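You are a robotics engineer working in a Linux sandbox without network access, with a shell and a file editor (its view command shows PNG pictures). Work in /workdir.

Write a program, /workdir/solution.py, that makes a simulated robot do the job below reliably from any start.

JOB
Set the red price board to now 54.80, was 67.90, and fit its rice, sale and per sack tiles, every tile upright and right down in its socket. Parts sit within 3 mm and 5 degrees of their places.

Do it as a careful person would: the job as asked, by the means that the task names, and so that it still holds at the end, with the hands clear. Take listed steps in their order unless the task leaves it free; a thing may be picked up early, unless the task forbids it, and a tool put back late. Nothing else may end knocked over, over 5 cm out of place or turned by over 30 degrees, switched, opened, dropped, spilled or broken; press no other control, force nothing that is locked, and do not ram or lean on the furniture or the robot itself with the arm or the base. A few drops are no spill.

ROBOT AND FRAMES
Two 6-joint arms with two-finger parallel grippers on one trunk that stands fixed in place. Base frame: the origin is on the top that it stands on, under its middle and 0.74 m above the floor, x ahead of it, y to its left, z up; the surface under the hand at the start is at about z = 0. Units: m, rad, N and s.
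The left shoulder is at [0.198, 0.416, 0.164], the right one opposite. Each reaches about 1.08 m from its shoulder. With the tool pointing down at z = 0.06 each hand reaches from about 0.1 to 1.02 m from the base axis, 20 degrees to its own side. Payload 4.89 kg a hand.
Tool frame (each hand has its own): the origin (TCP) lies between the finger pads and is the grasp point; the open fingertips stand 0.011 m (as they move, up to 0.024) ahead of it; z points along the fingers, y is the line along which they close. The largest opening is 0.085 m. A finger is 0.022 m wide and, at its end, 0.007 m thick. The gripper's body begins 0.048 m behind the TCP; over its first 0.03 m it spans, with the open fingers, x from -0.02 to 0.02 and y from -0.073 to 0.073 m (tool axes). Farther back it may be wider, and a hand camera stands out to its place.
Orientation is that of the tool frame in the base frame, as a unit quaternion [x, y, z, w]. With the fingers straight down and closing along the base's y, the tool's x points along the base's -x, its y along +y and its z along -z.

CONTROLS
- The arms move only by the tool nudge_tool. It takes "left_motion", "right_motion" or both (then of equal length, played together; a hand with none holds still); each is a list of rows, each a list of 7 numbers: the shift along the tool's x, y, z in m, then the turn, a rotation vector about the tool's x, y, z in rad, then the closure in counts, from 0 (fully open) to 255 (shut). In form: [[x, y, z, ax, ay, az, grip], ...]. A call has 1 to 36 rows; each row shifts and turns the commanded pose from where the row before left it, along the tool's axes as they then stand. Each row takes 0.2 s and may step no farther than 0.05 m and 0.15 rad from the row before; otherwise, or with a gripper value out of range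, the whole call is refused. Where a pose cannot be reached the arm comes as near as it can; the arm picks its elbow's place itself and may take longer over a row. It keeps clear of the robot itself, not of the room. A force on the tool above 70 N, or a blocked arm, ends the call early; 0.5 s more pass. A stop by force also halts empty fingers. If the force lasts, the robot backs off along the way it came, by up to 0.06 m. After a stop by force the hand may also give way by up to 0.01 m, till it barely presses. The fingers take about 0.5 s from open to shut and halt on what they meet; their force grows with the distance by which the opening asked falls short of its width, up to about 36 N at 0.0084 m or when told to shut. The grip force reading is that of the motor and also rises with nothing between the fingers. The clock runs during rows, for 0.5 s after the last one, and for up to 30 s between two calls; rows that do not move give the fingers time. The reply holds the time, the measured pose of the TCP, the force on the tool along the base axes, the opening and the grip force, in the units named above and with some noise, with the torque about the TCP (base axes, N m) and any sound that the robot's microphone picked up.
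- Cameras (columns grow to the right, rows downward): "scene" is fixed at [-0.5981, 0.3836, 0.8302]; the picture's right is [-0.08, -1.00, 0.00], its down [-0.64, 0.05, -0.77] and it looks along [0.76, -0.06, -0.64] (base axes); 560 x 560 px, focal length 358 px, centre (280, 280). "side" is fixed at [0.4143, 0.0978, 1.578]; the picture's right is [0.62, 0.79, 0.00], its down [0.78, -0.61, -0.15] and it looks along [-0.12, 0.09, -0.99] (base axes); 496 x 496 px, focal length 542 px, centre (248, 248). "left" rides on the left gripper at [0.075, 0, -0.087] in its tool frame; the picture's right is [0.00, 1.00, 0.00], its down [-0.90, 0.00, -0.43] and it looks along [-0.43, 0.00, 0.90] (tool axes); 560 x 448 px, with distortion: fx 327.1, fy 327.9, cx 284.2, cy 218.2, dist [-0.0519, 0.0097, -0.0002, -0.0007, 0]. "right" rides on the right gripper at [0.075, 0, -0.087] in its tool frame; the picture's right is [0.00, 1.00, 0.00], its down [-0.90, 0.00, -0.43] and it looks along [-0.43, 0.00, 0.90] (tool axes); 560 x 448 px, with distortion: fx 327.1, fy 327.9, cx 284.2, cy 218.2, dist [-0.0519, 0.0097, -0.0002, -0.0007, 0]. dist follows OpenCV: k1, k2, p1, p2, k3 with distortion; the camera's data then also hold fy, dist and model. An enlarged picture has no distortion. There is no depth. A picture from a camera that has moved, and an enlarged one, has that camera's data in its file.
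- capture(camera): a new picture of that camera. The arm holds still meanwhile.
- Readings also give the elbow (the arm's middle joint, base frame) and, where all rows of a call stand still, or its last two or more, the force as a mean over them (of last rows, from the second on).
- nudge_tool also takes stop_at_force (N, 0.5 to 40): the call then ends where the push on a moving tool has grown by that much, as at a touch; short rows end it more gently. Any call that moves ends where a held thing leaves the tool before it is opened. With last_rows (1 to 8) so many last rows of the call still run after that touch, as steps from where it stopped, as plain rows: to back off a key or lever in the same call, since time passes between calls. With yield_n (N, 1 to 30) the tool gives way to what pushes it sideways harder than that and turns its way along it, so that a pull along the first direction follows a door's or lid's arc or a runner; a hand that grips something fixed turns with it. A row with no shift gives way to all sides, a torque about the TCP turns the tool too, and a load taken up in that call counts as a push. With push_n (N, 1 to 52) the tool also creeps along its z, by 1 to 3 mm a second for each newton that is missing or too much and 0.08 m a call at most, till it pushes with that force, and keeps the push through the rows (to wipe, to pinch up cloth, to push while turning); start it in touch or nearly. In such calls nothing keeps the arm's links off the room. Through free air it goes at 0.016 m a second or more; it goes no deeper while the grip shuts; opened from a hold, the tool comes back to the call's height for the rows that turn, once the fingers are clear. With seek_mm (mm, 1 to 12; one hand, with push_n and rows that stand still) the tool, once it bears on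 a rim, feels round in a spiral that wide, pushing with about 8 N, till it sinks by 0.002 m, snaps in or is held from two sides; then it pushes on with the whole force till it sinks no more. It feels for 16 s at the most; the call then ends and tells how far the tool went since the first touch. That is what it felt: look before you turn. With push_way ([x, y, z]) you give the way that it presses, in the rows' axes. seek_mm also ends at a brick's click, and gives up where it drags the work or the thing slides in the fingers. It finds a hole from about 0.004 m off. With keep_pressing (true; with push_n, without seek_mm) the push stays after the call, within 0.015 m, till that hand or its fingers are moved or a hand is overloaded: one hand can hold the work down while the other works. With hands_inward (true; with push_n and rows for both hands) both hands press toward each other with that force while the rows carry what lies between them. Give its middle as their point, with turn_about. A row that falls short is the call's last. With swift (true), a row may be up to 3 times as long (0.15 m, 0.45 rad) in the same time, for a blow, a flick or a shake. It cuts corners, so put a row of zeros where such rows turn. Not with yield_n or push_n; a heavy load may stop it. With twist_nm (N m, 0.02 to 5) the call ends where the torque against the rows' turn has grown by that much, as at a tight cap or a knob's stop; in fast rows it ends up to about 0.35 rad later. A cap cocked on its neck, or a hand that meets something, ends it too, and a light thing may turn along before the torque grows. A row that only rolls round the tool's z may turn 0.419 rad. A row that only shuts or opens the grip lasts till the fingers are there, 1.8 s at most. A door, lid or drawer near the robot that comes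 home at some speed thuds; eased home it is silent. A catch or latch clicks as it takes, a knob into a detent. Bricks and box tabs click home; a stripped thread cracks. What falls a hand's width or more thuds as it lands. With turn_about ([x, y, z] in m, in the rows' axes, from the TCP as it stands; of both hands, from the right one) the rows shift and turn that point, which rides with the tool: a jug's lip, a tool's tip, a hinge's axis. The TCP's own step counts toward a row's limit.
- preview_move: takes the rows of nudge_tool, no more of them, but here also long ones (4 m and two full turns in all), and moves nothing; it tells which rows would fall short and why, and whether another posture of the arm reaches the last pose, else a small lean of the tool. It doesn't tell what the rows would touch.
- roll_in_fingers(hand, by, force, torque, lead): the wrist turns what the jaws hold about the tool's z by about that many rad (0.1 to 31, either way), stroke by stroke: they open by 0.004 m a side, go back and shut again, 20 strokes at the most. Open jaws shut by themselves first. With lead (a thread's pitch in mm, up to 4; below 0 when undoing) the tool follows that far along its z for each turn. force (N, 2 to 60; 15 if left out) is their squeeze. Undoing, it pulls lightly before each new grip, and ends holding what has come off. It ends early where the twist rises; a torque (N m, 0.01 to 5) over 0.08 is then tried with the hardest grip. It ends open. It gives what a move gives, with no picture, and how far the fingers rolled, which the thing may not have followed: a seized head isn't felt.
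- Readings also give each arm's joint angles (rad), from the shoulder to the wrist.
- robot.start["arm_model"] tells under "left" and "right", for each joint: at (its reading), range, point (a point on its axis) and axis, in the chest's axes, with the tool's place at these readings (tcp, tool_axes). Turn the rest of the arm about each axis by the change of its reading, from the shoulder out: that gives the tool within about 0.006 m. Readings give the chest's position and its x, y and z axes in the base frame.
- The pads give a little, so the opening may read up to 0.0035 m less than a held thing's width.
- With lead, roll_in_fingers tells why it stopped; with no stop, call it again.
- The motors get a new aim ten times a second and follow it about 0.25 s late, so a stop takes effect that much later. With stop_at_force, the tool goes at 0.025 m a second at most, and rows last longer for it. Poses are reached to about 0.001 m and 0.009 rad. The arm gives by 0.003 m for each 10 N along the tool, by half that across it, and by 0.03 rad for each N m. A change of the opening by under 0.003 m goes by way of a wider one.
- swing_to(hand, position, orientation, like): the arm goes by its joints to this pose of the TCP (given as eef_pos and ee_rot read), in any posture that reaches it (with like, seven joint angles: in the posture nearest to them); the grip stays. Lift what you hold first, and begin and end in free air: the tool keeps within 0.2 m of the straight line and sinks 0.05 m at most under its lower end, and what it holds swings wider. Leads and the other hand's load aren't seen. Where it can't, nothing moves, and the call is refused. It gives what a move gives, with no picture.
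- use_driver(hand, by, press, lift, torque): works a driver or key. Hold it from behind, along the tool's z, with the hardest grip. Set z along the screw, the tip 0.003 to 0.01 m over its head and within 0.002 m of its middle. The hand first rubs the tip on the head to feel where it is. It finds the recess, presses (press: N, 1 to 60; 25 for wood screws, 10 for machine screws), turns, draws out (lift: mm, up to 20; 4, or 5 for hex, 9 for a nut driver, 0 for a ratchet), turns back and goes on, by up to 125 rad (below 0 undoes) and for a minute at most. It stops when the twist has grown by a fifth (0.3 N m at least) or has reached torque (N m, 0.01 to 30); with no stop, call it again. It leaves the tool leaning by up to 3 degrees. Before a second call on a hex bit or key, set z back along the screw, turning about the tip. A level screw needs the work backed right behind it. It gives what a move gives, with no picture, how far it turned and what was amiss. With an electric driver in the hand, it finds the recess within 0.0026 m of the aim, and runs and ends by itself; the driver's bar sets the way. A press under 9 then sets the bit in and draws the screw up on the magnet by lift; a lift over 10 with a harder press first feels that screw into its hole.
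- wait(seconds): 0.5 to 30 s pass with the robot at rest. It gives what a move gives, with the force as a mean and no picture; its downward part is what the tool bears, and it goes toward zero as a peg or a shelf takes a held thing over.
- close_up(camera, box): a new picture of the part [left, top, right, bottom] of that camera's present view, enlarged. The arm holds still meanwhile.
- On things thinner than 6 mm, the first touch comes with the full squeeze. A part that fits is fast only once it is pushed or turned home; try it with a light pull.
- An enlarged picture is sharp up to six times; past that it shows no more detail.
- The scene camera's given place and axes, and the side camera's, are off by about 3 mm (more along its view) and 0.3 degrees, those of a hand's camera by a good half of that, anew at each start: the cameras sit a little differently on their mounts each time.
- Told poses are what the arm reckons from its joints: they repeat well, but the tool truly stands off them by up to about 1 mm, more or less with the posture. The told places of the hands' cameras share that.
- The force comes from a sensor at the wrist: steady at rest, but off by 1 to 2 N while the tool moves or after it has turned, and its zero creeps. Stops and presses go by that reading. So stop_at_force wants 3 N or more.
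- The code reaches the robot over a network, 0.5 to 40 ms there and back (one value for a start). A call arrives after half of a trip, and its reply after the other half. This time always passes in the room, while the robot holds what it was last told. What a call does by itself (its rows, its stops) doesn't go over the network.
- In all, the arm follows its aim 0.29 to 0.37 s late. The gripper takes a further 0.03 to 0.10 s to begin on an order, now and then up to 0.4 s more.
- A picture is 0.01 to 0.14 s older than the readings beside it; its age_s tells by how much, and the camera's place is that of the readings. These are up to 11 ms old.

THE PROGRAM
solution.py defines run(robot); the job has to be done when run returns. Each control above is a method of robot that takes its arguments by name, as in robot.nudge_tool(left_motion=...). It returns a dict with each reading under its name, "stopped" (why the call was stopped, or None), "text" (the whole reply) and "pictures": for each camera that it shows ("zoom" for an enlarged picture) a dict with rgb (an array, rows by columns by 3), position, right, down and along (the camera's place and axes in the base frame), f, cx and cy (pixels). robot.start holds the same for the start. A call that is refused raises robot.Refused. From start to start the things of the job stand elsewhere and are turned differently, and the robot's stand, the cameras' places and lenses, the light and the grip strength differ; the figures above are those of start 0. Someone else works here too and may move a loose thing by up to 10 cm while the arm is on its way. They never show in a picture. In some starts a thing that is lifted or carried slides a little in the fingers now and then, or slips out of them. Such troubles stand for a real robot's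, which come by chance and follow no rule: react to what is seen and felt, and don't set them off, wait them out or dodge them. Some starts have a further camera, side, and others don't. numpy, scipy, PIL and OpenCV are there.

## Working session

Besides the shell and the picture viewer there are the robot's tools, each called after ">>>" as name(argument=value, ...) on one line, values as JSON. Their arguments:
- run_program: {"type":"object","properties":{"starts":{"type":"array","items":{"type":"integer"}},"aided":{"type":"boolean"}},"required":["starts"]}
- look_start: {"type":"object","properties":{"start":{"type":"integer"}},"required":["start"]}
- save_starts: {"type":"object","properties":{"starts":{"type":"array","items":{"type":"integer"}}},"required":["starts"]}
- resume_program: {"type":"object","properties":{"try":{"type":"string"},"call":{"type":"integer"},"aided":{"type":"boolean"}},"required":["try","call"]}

Start 0 reads:
time: 0.0
left_eef_pos: [0.2079, 0.9142, 0.2695]
left_ee_rot: [0.0, 1.0, 0.0, 0.0]
left_contact_force: [0.0, 0.0, 0.0]
left_torque: [0.0, 0.0, 0.0]
left_finger_gap: 0.0852
left_gripper_force: 0.1
left_joint angles: [-1.543, 0.033, 0.0, 1.737, 1.77, 1.571, -1.543]
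left_elbow: [0.0669, 0.434, 0.589]
right_eef_pos: [0.4743, 0.0158, 0.325]
right_ee_rot: [0.0, 1.0, 0.0, 0.0]
right_contact_force: [0.0, 0.0, 0.0]
right_torque: [0.0, 0.0, 0.0]
right_finger_gap: 0.0852
right_gripper_force: 0.0
right_joint angles: [0.586, 0.223, 0.0, 1.375, 1.599, 1.571, 0.586]
right_elbow: [0.135, -0.3618, 0.578]
chest position: [0.0, -0.0001, 0.1641]
chest axes: [[1.0, 0.0, 0.0], [0.0, 1.0, 0.0], [0.0, 0.0, 1.0]]
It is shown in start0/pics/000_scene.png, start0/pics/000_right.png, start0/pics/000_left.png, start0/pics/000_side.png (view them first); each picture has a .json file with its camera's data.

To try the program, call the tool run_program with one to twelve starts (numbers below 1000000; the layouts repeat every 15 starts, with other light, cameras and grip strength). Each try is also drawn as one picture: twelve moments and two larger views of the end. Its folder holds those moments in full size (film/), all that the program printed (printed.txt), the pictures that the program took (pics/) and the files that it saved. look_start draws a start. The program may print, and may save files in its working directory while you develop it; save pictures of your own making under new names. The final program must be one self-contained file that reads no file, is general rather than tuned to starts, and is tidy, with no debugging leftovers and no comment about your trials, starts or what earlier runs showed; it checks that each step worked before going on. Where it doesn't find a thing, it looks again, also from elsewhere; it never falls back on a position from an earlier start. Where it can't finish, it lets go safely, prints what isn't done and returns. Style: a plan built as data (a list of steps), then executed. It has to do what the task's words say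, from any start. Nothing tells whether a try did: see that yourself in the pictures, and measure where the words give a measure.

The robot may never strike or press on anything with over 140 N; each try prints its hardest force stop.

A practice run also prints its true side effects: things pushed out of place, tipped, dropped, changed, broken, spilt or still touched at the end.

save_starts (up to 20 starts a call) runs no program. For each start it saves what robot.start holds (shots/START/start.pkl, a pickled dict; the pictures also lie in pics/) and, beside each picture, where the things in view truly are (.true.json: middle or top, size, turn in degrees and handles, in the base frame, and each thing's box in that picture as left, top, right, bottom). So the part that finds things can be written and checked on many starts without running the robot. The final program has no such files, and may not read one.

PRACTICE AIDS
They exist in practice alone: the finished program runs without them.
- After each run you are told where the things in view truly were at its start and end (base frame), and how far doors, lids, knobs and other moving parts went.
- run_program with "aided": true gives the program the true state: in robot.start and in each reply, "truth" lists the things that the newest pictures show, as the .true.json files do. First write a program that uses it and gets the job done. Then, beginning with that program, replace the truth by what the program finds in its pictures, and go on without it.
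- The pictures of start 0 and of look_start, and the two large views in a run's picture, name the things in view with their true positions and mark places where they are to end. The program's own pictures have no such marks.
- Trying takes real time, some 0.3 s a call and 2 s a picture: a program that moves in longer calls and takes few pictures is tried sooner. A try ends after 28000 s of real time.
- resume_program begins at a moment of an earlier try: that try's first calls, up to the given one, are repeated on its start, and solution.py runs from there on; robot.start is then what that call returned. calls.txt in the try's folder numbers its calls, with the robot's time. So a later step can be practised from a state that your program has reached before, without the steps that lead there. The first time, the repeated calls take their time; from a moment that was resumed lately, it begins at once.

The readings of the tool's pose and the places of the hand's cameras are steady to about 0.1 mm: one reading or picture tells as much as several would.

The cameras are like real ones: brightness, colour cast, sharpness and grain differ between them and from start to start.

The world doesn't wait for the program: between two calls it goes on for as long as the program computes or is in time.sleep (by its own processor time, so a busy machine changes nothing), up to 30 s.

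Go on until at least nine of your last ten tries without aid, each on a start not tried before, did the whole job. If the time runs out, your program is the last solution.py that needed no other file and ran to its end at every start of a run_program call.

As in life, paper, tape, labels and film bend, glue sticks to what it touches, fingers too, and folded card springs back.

```bash
cd /workdir; ls -laR . | head -50; for f in start0/pics/*.json; do echo $f; cat $f; echo; done; nproc; free -g
```

```text
.:
total 16
drwxr-xr-x  4 agent agent 4096 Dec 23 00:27 .
drwxr-xr-x 22 root  root  4096 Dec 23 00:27 ..
drwxr-xr-x  2 agent agent 4096 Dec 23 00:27 pics
drwxr-xr-x  3 agent agent 4096 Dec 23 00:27 start0

./pics:
total 8
drwxr-xr-x 2 agent agent 4096 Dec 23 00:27 .
drwxr-xr-x 4 agent agent 4096 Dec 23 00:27 ..

./start0:
total 12
drwxr-xr-x 3 agent agent 4096 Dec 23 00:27 .
drwxr-xr-x 4 agent agent 4096 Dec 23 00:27 ..
drwxr-xr-x 2 agent agent 4096 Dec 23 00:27 pics

./start0/pics:
total 1316
drwxr-xr-x 2 agent agent   4096 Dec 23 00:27 .
drwxr-xr-x 3 agent agent   4096 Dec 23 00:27 ..
-rw-r--r-- 1 agent agent    271 Jan  1  1970 000_left.json
-rw-r--r-- 1 agent agent 256820 Jan  1  1970 000_left.png
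-rw-r--r-- 1 agent agent    276 Jan  1  1970 000_right.json
-rw-r--r-- 1 agent agent 257368 Jan  1  1970 000_right.png
-rw-r--r-- 1 agent agent    198 Jan  1  1970 000_scene.json
-rw-r--r-- 1 agent agent 416487 Jan  1  1970 000_scene.png
-rw-r--r-- 1 agent agent    196 Jan  1  1970 000_side.json
-rw-r--r-- 1 agent agent 385134 Jan  1  1970 000_side.png
start0/pics/000_left.json
{"position": [0.1322, 0.9151, 0.3563], "right": [0.0, 1.0, 0.001], "down": [0.9025, -0.0004, 0.4308], "along": [0.4308, 0.0009, -0.9025], "f": 327.1, "cx": 284.2, "cy": 218.2, "fy": 327.9, "dist": [-0.0519, 0.0097, -0.0002, -0.0007, 0], "model": "radial", "age_s": 0.026}
start0/pics/000_right.json
{"position": [0.3993, 0.016, 0.4124], "right": [0.0002, 1.0, -0.0001], "down": [0.9025, -0.0002, 0.4305], "along": [0.4305, -0.0002, -0.9025], "f": 327.1, "cx": 284.2, "cy": 218.2, "fy": 327.9, "dist": [-0.0519, 0.0097, -0.0002, -0.0007, 0], "model": "radial", "age_s": 0.043}
start0/pics/000_scene.json
{"position": [-0.5981, 0.3836, 0.8302], "right": [-0.0769, -0.997, 0.0], "down": [-0.6419, 0.0495, -0.7652], "along": [0.763, -0.0589, -0.6438], "f": 358.1, "cx": 280.0, "cy": 280.0, "age_s": 0.078}
start0/pics/000_side.json
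{"position": [0.4143, 0.0978, 1.578], "right": [0.6155, 0.7881, 0.0], "down": [0.7792, -0.6086, -0.1496], "along": [-0.1179, 0.0921, -0.9888], "f": 541.6, "cx": 248.0, "cy": 248.0, "age_s": 0.087}
2
               total        used        free      shared  buff/cache   available
Mem:               3           0           3           0           0           3
Swap:              0           0           0
```

View /workdir/start0/pics/000_scene.png

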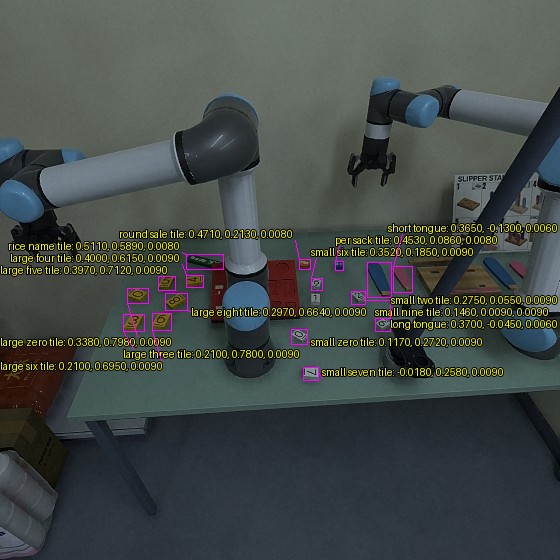

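View /workdir/start0/pics/000_right.png

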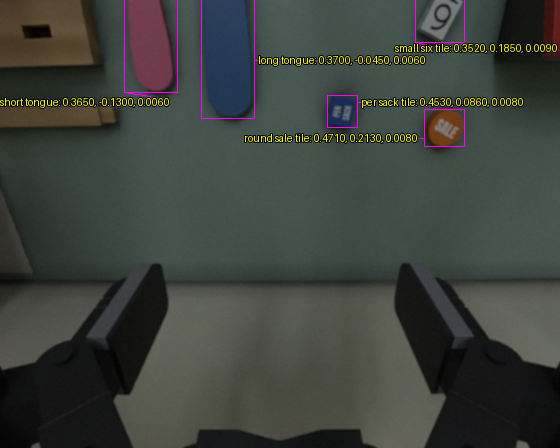

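View /workdir/start0/pics/000_left.png

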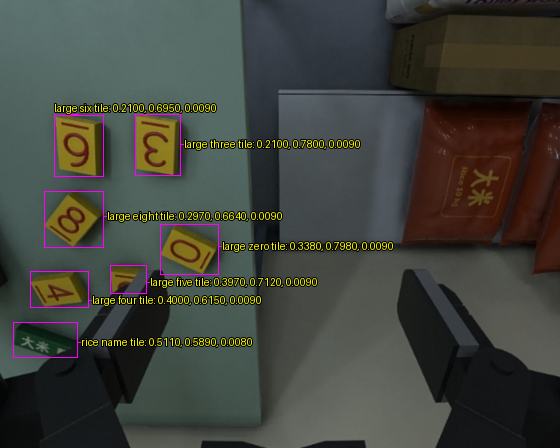

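View /workdir/start0/pics/000_side.png

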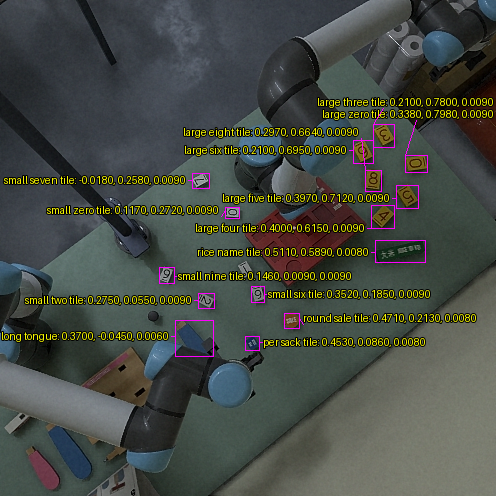

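>>> save_starts(starts=[0,1,2,3,4,5,6,7,8,9,10,11,12,13,14,15,16,17,18,19])

```text
shots/0: start.pkl, pics/000_scene.true.json, pics/000_right.true.json, pics/000_left.true.json, pics/000_side.true.json
shots/1: start.pkl, pics/000_scene.true.json, pics/000_right.true.json, pics/000_left.true.json, pics/000_side.true.json
shots/2: start.pkl, pics/000_scene.true.json, pics/000_right.true.json, pics/000_left.true.json, pics/000_side.true.json
shots/3: start.pkl, pics/000_scene.true.json, pics/000_right.true.json, pics/000_left.true.json, pics/000_side.true.json
shots/4: start.pkl, pics/000_scene.true.json, pics/000_right.true.json, pics/000_left.true.json, pics/000_side.true.json
shots/5: start.pkl, pics/000_scene.true.json, pics/000_right.true.json, pics/000_left.true.json, pics/000_side.true.json
shots/6: start.pkl, pics/000_scene.true.json, pics/000_right.true.json, pics/000_left.true.json, pics/000_side.true.json
shots/7: start.pkl, pics/000_scene.true.json, pics/000_right.true.json, pics/000_left.true.json, pics/000_side.true.json
shots/8: start.pkl, pics/000_scene.true.json, pics/000_right.true.json, pics/000_left.true.json, pics/000_side.true.json
shots/9: start.pkl, pics/000_scene.true.json, pics/000_right.true.json, pics/000_left.true.json, pics/000_side.true.json
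shots/10: start.pkl, pics/000_scene.true.json, pics/000_right.true.json, pics/000_left.true.json, pics/000_side.true.json
shots/11: start.pkl, pics/000_scene.true.json, pics/000_right.true.json, pics/000_left.true.json, pics/000_side.true.json
shots/12: start.pkl, pics/000_scene.true.json, pics/000_right.true.json, pics/000_left.true.json, pics/000_side.true.json
shots/13: start.pkl, pics/000_scene.true.json, pics/000_right.true.json, pics/000_left.true.json, pics/000_side.true.json
shots/14: start.pkl, pics/000_scene.true.json, pics/000_right.true.json, pics/000_left.true.json, pics/000_side.true.json
shots/15: start.pkl, pics/000_scene.true.json, pics/000_right.true.json, pics/000_left.true.json, pics/000_side.true.json
shots/16: start.pkl, pics/000_scene.true.json, pics/000_right.true.json, pics/000_left.true.json, pics/000_side.true.json
shots/17: start.pkl, pics/000_scene.true.json, pics/000_right.true.json, pics/000_left.true.json, pics/000_side.true.json
shots/18: start.pkl, pics/000_scene.true.json, pics/000_right.true.json, pics/000_left.true.json, pics/000_side.true.json
shots/19: start.pkl, pics/000_scene.true.json, pics/000_right.true.json, pics/000_left.true.json, pics/000_side.true.json
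```

```bash
cd /workdir; ls -R shots/0; for f in shots/0/pics/*.true.json; do echo $f; cat $f; echo; done; python3 -c "
import pickle
d=pickle.load(open('shots/0/start.pkl','rb'))
for k,v in d.items():
    if k=='pictures':
        for c,p in v.items():
            print(c,{a:(b if a!='rgb' else b.shape) for a,b in p.items()})
    else: print(k,repr(v))
"; python3 -c "import cv2,scipy,numpy,PIL,sys;print(cv2.__version__,scipy.__version__,numpy.__version__,PIL.__version__,sys.version)"; pip list 2>/dev/null; fc-list | head -20
```

```text
shots/0:
pics
start.pkl

shots/0/pics:
000_left.json
000_left.png
000_left.true.json
000_right.json
000_right.png
000_right.true.json
000_scene.json
000_scene.png
000_scene.true.json
000_side.json
000_side.png
000_side.true.json
shots/0/pics/000_left.true.json
{"time_s": 0.0, "things": [{"name": "large five tile", "centre": [0.397, 0.712, 0.009], "size": [0.04, 0.056, 0.019], "yaw": -98.0, "tilt": 0, "foot_top_z": [0.0, 0.019], "box": [110, 265, 146, 293]}, {"name": "large four tile", "centre": [0.4, 0.615, 0.009], "size": [0.04, 0.056, 0.019], "yaw": 9.0, "tilt": 0, "foot_top_z": [0.0, 0.019], "box": [30, 271, 88, 307]}, {"name": "large eight tile", "centre": [0.297, 0.664, 0.009], "size": [0.04, 0.056, 0.019], "yaw": 44.0, "tilt": 0, "foot_top_z": [0.0, 0.019], "box": [44, 191, 103, 247]}, {"name": "large zero tile", "centre": [0.338, 0.798, 0.009], "size": [0.04, 0.056, 0.019], "yaw": 150.0, "tilt": 0, "foot_top_z": [0.0, 0.019], "box": [160, 224, 218, 274]}, {"name": "small six tile", "centre": [0.352, 0.185, 0.009], "size": [0.028, 0.04, 0.018], "yaw": -113.0, "tilt": 0, "foot_top_z": [0.0, 0.018]}, {"name": "small seven tile", "centre": [-0.018, 0.258, 0.009], "size": [0.028, 0.04, 0.018], "yaw": 171.0, "tilt": 0, "foot_top_z": [0.0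, 0.018]}, {"name": "small nine tile", "centre": [0.146, 0.009, 0.009], "size": [0.028, 0.04, 0.018], "yaw": 31.0, "tilt": 0, "foot_top_z": [0.0, 0.018]}, {"name": "small zero tile", "centre": [0.117, 0.272, 0.009], "size": [0.028, 0.04, 0.018], "yaw": -42.0, "tilt": 0, "foot_top_z": [0.0, 0.018]}, {"name": "rice name tile", "centre": [0.511, 0.589, 0.008], "size": [0.14, 0.034, 0.016], "yaw": 65.0, "tilt": 0, "foot_top_z": [0.0, 0.016], "box": [13, 322, 77, 357]}, {"name": "per sack tile", "centre": [0.453, 0.086, 0.008], "size": [0.032, 0.028, 0.016], "yaw": 172.0, "tilt": 0, "foot_top_z": [0.0, 0.016]}, {"name": "round sale tile", "centre": [0.471, 0.213, 0.008], "size": [0.042, 0.042, 0.016], "yaw": 65.0, "tilt": 0, "foot_top_z": [0.0, 0.016]}, {"name": "large three tile", "centre": [0.21, 0.78, 0.009], "size": [0.04, 0.056, 0.019], "yaw": -100.0, "tilt": 0, "foot_top_z": [0.0, 0.019], "box": [135, 114, 180, 175]}, {"name": "long tongue", "centre": [0.37, -0.045, 0.006], "size": [0.052, 0.012, 0.181], "yaw": -90.0, "tilt": 90, "foot_top_z": [0.0, 0.012]}, {"name": "large six tile", "centre": [0.21, 0.695, 0.009], "size": [0.04, 0.056, 0.019], "yaw": -102.0, "tilt": 0, "foot_top_z": [0.0, 0.019], "box": [54, 115, 103, 176]}, {"name": "short tongue", "centre": [0.365, -0.13, 0.006], "size": [0.044, 0.012, 0.131], "yaw": -90.0, "tilt": 90, "foot_top_z": [0.0, 0.012]}, {"name": "small two tile", "centre": [0.275, 0.055, 0.009], "size": [0.028, 0.04, 0.018], "yaw": -65.0, "tilt": 0, "foot_top_z": [0.0, 0.018]}]}
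shots/0/pics/000_right.true.json
{"time_s": 0.0, "things": [{"name": "large five tile", "centre": [0.397, 0.712, 0.009], "size": [0.04, 0.056, 0.019], "yaw": -98.0, "tilt": 0, "foot_top_z": [0.0, 0.019]}, {"name": "large four tile", "centre": [0.4, 0.615, 0.009], "size": [0.04, 0.056, 0.019], "yaw": 9.0, "tilt": 0, "foot_top_z": [0.0, 0.019]}, {"name": "large eight tile", "centre": [0.297, 0.664, 0.009], "size": [0.04, 0.056, 0.019], "yaw": 44.0, "tilt": 0, "foot_top_z": [0.0, 0.019]}, {"name": "large zero tile", "centre": [0.338, 0.798, 0.009], "size": [0.04, 0.056, 0.019], "yaw": 150.0, "tilt": 0, "foot_top_z": [0.0, 0.019]}, {"name": "small six tile", "centre": [0.352, 0.185, 0.009], "size": [0.028, 0.04, 0.018], "yaw": -113.0, "tilt": 0, "foot_top_z": [0.0, 0.018], "box": [415, -12, 464, 42]}, {"name": "small seven tile", "centre": [-0.018, 0.258, 0.009], "size": [0.028, 0.04, 0.018], "yaw": 171.0, "tilt": 0, "foot_top_z": [0.0, 0.018]}, {"name": "small nine tile", "centre": [0.146, 0.009, 0.009], "size": [0.028, 0.04, 0.018], "yaw": 31.0, "tilt": 0, "foot_top_z": [0.0, 0.018]}, {"name": "small zero tile", "centre": [0.117, 0.272, 0.009], "size": [0.028, 0.04, 0.018], "yaw": -42.0, "tilt": 0, "foot_top_z": [0.0, 0.018]}, {"name": "rice name tile", "centre": [0.511, 0.589, 0.008], "size": [0.14, 0.034, 0.016], "yaw": 65.0, "tilt": 0, "foot_top_z": [0.0, 0.016]}, {"name": "per sack tile", "centre": [0.453, 0.086, 0.008], "size": [0.032, 0.028, 0.016], "yaw": 172.0, "tilt": 0, "foot_top_z": [0.0, 0.016], "box": [327, 95, 357, 127]}, {"name": "round sale tile", "centre": [0.471, 0.213, 0.008], "size": [0.042, 0.042, 0.016], "yaw": 65.0, "tilt": 0, "foot_top_z": [0.0, 0.016], "box": [424, 109, 464, 146]}, {"name": "large three tile", "centre": [0.21, 0.78, 0.009], "size":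 [0.04, 0.056, 0.019], "yaw": -100.0, "tilt": 0, "foot_top_z": [0.0, 0.019]}, {"name": "long tongue", "centre": [0.37, -0.045, 0.006], "size": [0.052, 0.012, 0.181], "yaw": -90.0, "tilt": 90, "foot_top_z": [0.0, 0.012], "box": [201, -20, 254, 118]}, {"name": "large six tile", "centre": [0.21, 0.695, 0.009], "size": [0.04, 0.056, 0.019], "yaw": -102.0, "tilt": 0, "foot_top_z": [0.0, 0.019]}, {"name": "short tongue", "centre": [0.365, -0.13, 0.006], "size": [0.044, 0.012, 0.131], "yaw": -90.0, "tilt": 90, "foot_top_z": [0.0, 0.012], "box": [124, -19, 177, 92]}, {"name": "small two tile", "centre": [0.275, 0.055, 0.009], "size": [0.028, 0.04, 0.018], "yaw": -65.0, "tilt": 0, "foot_top_z": [0.0, 0.018]}]}
shots/0/pics/000_scene.true.json
{"time_s": 0.0, "things": [{"name": "large five tile", "centre": [0.397, 0.712, 0.009], "size": [0.04, 0.056, 0.019], "yaw": -98.0, "tilt": 0, "foot_top_z": [0.0, 0.019], "box": [158, 276, 175, 290]}, {"name": "large four tile", "centre": [0.4, 0.615, 0.009], "size": [0.04, 0.056, 0.019], "yaw": 9.0, "tilt": 0, "foot_top_z": [0.0, 0.019], "box": [186, 275, 203, 287]}, {"name": "large eight tile", "centre": [0.297, 0.664, 0.009], "size": [0.04, 0.056, 0.019], "yaw": 44.0, "tilt": 0, "foot_top_z": [0.0, 0.019], "box": [165, 293, 187, 310]}, {"name": "large zero tile", "centre": [0.338, 0.798, 0.009], "size": [0.04, 0.056, 0.019], "yaw": 150.0, "tilt": 0, "foot_top_z": [0.0, 0.019], "box": [127, 288, 148, 303]}, {"name": "small six tile", "centre": [0.352, 0.185, 0.009], "size": [0.028, 0.04, 0.018], "yaw": -113.0, "tilt": 0, "foot_top_z": [0.0, 0.018], "box": [311, 278, 322, 290]}, {"name": "small seven tile", "centre": [-0.018, 0.258, 0.009], "size": [0.028, 0.04, 0.018], "yaw": 171.0, "tilt": 0, "foot_top_z": [0.0, 0.018], "box": [303, 367,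 318, 380]}, {"name": "small nine tile", "centre": [0.146, 0.009, 0.009], "size": [0.028, 0.04, 0.018], "yaw": 31.0, "tilt": 0, "foot_top_z": [0.0, 0.018], "box": [375, 318, 390, 331]}, {"name": "small zero tile", "centre": [0.117, 0.272, 0.009], "size": [0.028, 0.04, 0.018], "yaw": -42.0, "tilt": 0, "foot_top_z": [0.0, 0.018], "box": [291, 329, 307, 344]}, {"name": "rice name tile", "centre": [0.511, 0.589, 0.008], "size": [0.14, 0.034, 0.016], "yaw": 65.0, "tilt": 0, "foot_top_z": [0.0, 0.016], "box": [186, 254, 223, 269]}, {"name": "per sack tile", "centre": [0.453, 0.086, 0.008], "size": [0.032, 0.028, 0.016], "yaw": 172.0, "tilt": 0, "foot_top_z": [0.0, 0.016], "box": [335, 261, 343, 270]}, {"name": "round sale tile", "centre": [0.471, 0.213, 0.008], "size": [0.042, 0.042, 0.016], "yaw": 65.0, "tilt": 0, "foot_top_z": [0.0, 0.016], "box": [299, 259, 310, 269]}, {"name": "large three tile", "centre": [0.21, 0.78, 0.009], "size": [0.04, 0.056, 0.019], "yaw": -100.0, "tilt": 0, "foot_top_z": [0.0, 0.019], "box": [123, 314, 144, 331]}, {"name": "long tongue", "centre": [0.37, -0.045, 0.006], "size": [0.052, 0.012, 0.181], "yaw": -90.0, "tilt": 90, "foot_top_z": [0.0, 0.012], "box": [367, 262, 391, 297]}, {"name": "large six tile", "centre": [0.21, 0.695, 0.009], "size": [0.04, 0.056, 0.019], "yaw": -102.0, "tilt": 0, "foot_top_z": [0.0, 0.019], "box": [152, 313, 171, 330]}, {"name": "short tongue", "centre": [0.365, -0.13, 0.006], "size": [0.044, 0.012, 0.131], "yaw": -90.0, "tilt": 90, "foot_top_z": [0.0, 0.012], "box": [393, 266, 412, 292]}, {"name": "small two tile", "centre": [0.275, 0.055, 0.009], "size": [0.028, 0.04, 0.018], "yaw": -65.0, "tilt": 0, "foot_top_z": [0.0, 0.018], "box": [351, 291, 365, 304]}]}
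shots/0/pics/000_side.true.json
{"time_s": 0.0, "things": [{"name": "large five tile", "centre": [0.397, 0.712, 0.009], "size": [0.04, 0.056, 0.019], "yaw": -98.0, "tilt": 0, "foot_top_z": [0.0, 0.019], "box": [396, 185, 418, 208]}, {"name": "large four tile", "centre": [0.4, 0.615, 0.009], "size": [0.04, 0.056, 0.019], "yaw": 9.0, "tilt": 0, "foot_top_z": [0.0, 0.019], "box": [371, 205, 394, 228]}, {"name": "large eight tile", "centre": [0.297, 0.664, 0.009], "size": [0.04, 0.056, 0.019], "yaw": 44.0, "tilt": 0, "foot_top_z": [0.0, 0.019], "box": [365, 170, 381, 191]}, {"name": "large zero tile", "centre": [0.338, 0.798, 0.009], "size": [0.04, 0.056, 0.019], "yaw": 150.0, "tilt": 0, "foot_top_z": [0.0, 0.019], "box": [405, 155, 427, 172]}, {"name": "small six tile", "centre": [0.352, 0.185, 0.009], "size": [0.028, 0.04, 0.018], "yaw": -113.0, "tilt": 0, "foot_top_z": [0.0, 0.018], "box": [251, 286, 264, 302]}, {"name": "small seven tile", "centre": [-0.018, 0.258, 0.009], "size": [0.028, 0.04, 0.018], "yaw": 171.0, "tilt": 0, "foot_top_z": [0.0, 0.018], "box": [192, 173, 209, 188]}, {"name": "small nine tile", "centre": [0.146, 0.009, 0.009], "size": [0.028, 0.04, 0.018], "yaw": 31.0, "tilt": 0, "foot_top_z": [0.0, 0.018], "box": [159, 267, 174, 283]}, {"name": "small zero tile", "centre": [0.117, 0.272, 0.009], "size": [0.028, 0.04, 0.018], "yaw": -42.0, "tilt": 0, "foot_top_z": [0.0, 0.018], "box": [225, 207, 239, 218]}, {"name": "rice name tile", "centre": [0.511, 0.589, 0.008], "size": [0.14, 0.034, 0.016], "yaw": 65.0, "tilt": 0, "foot_top_z": [0.0, 0.016], "box": [375, 240, 425, 262]}, {"name": "per sack tile", "centre": [0.453, 0.086, 0.008], "size": [0.032, 0.028, 0.016], "yaw": 172.0, "tilt": 0, "foot_top_z": [0.0, 0.016], "box": [245, 336, 259, 350]}, {"name":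 "round sale tile", "centre": [0.471, 0.213, 0.008], "size": [0.042, 0.042, 0.016], "yaw": 65.0, "tilt": 0, "foot_top_z": [0.0, 0.016], "box": [284, 313, 299, 328]}, {"name": "large three tile", "centre": [0.21, 0.78, 0.009], "size": [0.04, 0.056, 0.019], "yaw": -100.0, "tilt": 0, "foot_top_z": [0.0, 0.019], "box": [373, 124, 394, 147]}, {"name": "long tongue", "centre": [0.37, -0.045, 0.006], "size": [0.052, 0.012, 0.181], "yaw": -90.0, "tilt": 90, "foot_top_z": [0.0, 0.012], "box": [175, 320, 213, 356]}, {"name": "large six tile", "centre": [0.21, 0.695, 0.009], "size": [0.04, 0.056, 0.019], "yaw": -102.0, "tilt": 0, "foot_top_z": [0.0, 0.019], "box": [353, 140, 373, 163]}, {"name": "short tongue", "centre": [0.365, -0.13, 0.006], "size": [0.044, 0.012, 0.131], "yaw": -90.0, "tilt": 90, "foot_top_z": [0.0, 0.012]}, {"name": "small two tile", "centre": [0.275, 0.055, 0.009], "size": [0.028, 0.04, 0.018], "yaw": -65.0, "tilt": 0, "foot_top_z": [0.0, 0.018], "box": [198, 293, 214, 308]}]}
stopped None
text 'time: 0.0\nleft_eef_pos: [0.2079, 0.9142, 0.2695]\nleft_ee_rot: [0.0, 1.0, 0.0, 0.0]\nleft_contact_force: [0.0, 0.0, 0.0]\nleft_torque: [0.0, 0.0, 0.0]\nleft_finger_gap: 0.0852\nleft_gripper_force: 0.1\nleft_joint angles: [-1.543, 0.033, 0.0, 1.737, 1.77, 1.571, -1.543]\nleft_elbow: [0.0669, 0.434, 0.589]\nright_eef_pos: [0.4743, 0.0158, 0.325]\nright_ee_rot: [0.0, 1.0, 0.0, 0.0]\nright_contact_force: [0.0, 0.0, 0.0]\nright_torque: [0.0, 0.0, 0.0]\nright_finger_gap: 0.0852\nright_gripper_force: 0.0\nright_joint angles: [0.586, 0.223, 0.0, 1.375, 1.599, 1.571, 0.586]\nright_elbow: [0.135, -0.3618, 0.578]\nchest position: [0.0, -0.0001, 0.1641]\nchest axes: [[1.0, 0.0, 0.0], [0.0, 1.0, 0.0], [0.0, 0.0, 1.0]]'
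time 0.0
left_eef_pos [0.2079, 0.9142, 0.2695]
left_ee_rot [0.0, 1.0, 0.0, 0.0]
left_contact_force [0.0, 0.0, 0.0]
left_torque [0.0, 0.0, 0.0]
left_finger_gap 0.0852
left_gripper_force 0.1
left_joint angles [-1.543, 0.033, 0.0, 1.737, 1.77, 1.571, -1.543]
left_elbow [0.0669, 0.434, 0.589]
right_eef_pos [0.4743, 0.0158, 0.325]
right_ee_rot [0.0, 1.0, 0.0, 0.0]
right_contact_force [0.0, 0.0, 0.0]
right_torque [0.0, 0.0, 0.0]
right_finger_gap 0.0852
right_gripper_force 0.0
right_joint angles [0.586, 0.223, 0.0, 1.375, 1.599, 1.571, 0.586]
right_elbow [0.135, -0.3618, 0.578]
chest position [0.0, -0.0001, 0.1641]
chest axes [[1.0, 0.0, 0.0], [0.0, 1.0, 0.0], [0.0, 0.0, 1.0]]
scene {'position': array([-0.5981,  0.3836,  0.8302]), 'right': array([-0.0769, -0.997 ,  0.    ]), 'down': array([-0.6419,  0.0495, -0.7652]), 'along': array([ 0.763 , -0.0589, -0.6438]), 'f': 358.1, 'cx': 280.0, 'cy': 280.0, 'age_s': 0.078, 'rgb': (560, 560, 3)}
right {'position': array([0.3993, 0.016 , 0.4124]), 'right': array([ 2.e-04,  1.e+00, -1.e-04]), 'down': array([ 9.025e-01, -2.000e-04,  4.305e-01]), 'along': array([ 4.305e-01, -2.000e-04, -9.025e-01]), 'f': 327.1, 'cx': 284.2, 'cy': 218.2, 'fy': 327.9, 'dist': array([-0.0519,  0.0097, -0.0002, -0.0007,  0.    ]), 'model': 'radial', 'age_s': 0.043, 'rgb': (448, 560, 3)}
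left {'position': array([0.1322, 0.9151, 0.3563]), 'right': array([0.   , 1.   , 0.001]), 'down': array([ 9.025e-01, -4.000e-04,  4.308e-01]), 'along': array([ 4.308e-01,  9.000e-04, -9.025e-01]), 'f': 327.1, 'cx': 284.2, 'cy': 218.2, 'fy': 327.9, 'dist': array([-0.0519,  0.0097, -0.0002, -0.0007,  0.    ]), 'model': 'radial', 'age_s': 0.026, 'rgb': (448, 560, 3)}
side {'position': array([0.4143, 0.0978, 1.578 ]), 'right': array([0.6155, 0.7881, 0.    ]), 'down': array([ 0.7792, -0.6086, -0.1496]), 'along': array([-0.1179,  0.0921, -0.9888]), 'f': 541.6, 'cx': 248.0, 'cy': 248.0, 'age_s': 0.087, 'rgb': (496, 496, 3)}
arm_model {'left': {'at': [-1.54287, 0.03281, 0.0, 1.73678, 1.77011, 1.57027, -1.5427], 'range': [[-2.96706, 2.96706], [-1.65806, 1.95477], [0.0, 0.0], [0.03491, 2.86234], [-1.15192, 4.76475], [-2.96706, 2.96706], [-3.05433, 3.05433]], 'point': [[0.06, 0.42, 0.0], [0.1979, 0.4161, 0.0], [0.1979, 0.4161, 0.0], [0.0674, 0.4337, 0.4248], [0.0781, 0.8179, 0.3474], [0.2051, 0.8143, 0.3474], [0.2079, 0.9143, 0.2475]], 'axis': [[0.0, 0.0, -1.0], [-0.9996, 0.0279, 0.0], [0.0, 0.0, 0.0], [-0.9996, 0.0279, 0.0], [0.9996, -0.0279, 0.0], [0.0279, 0.9996, 0.0005], [-0.0005, -0.0005, 1.0]], 'slides': [False, False, False, False, False, False, False], 'tcp': [0.208, 0.9144, 0.1054], 'tool_axes': [[-1.0, -0.0001, -0.0005], [-0.0001, 1.0, 0.0005], [0.0005, 0.0005, -1.0]]}, 'right': {'at': [0.58626, 0.22393, 0.0, 1.37532, 1.59925, 1.57132, 0.58643], 'range': [[-2.96706, 2.96706], [-1.65806, 1.95477], [0.0, 0.0], [0.03491, 2.86234], [-1.15192, 4.76475], [-2.96706, 2.96706], [-3.05433, 3.05433]], 'point': [[0.06, -0.42, 0.0], [-0.0164, -0.305, 0.0], [-0.0164, -0.305, 0.0], [0.1348, -0.3619, 0.4144], [0.4612, -0.1451, 0.4032], [0.3909, -0.0393, 0.4032], [0.4742, 0.0159, 0.3032]],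 'axis': [[0.0, 0.0, 1.0], [-0.5533, 0.833, 0.0], [0.0, 0.0, 0.0], [-0.5533, 0.833, 0.0], [0.5533, -0.833, 0.0], [-0.833, -0.5533, 0.0002], [0.0001, -0.0005, -1.0]], 'slides': [False, False, False, False, False, False, False], 'tcp': [0.4742, 0.0159, 0.1612], 'tool_axes': [[-1.0, 0.0, -0.0001], [0.0, 1.0, -0.0005], [0.0001, -0.0005, -1.0]]}}
4.12.0 1.16.1 2.3.5 12.3.0 3.13.15 (main, Aug  5 2026, 12:25:43) [GCC 15.3.0]bash: fc-list: command not found
```

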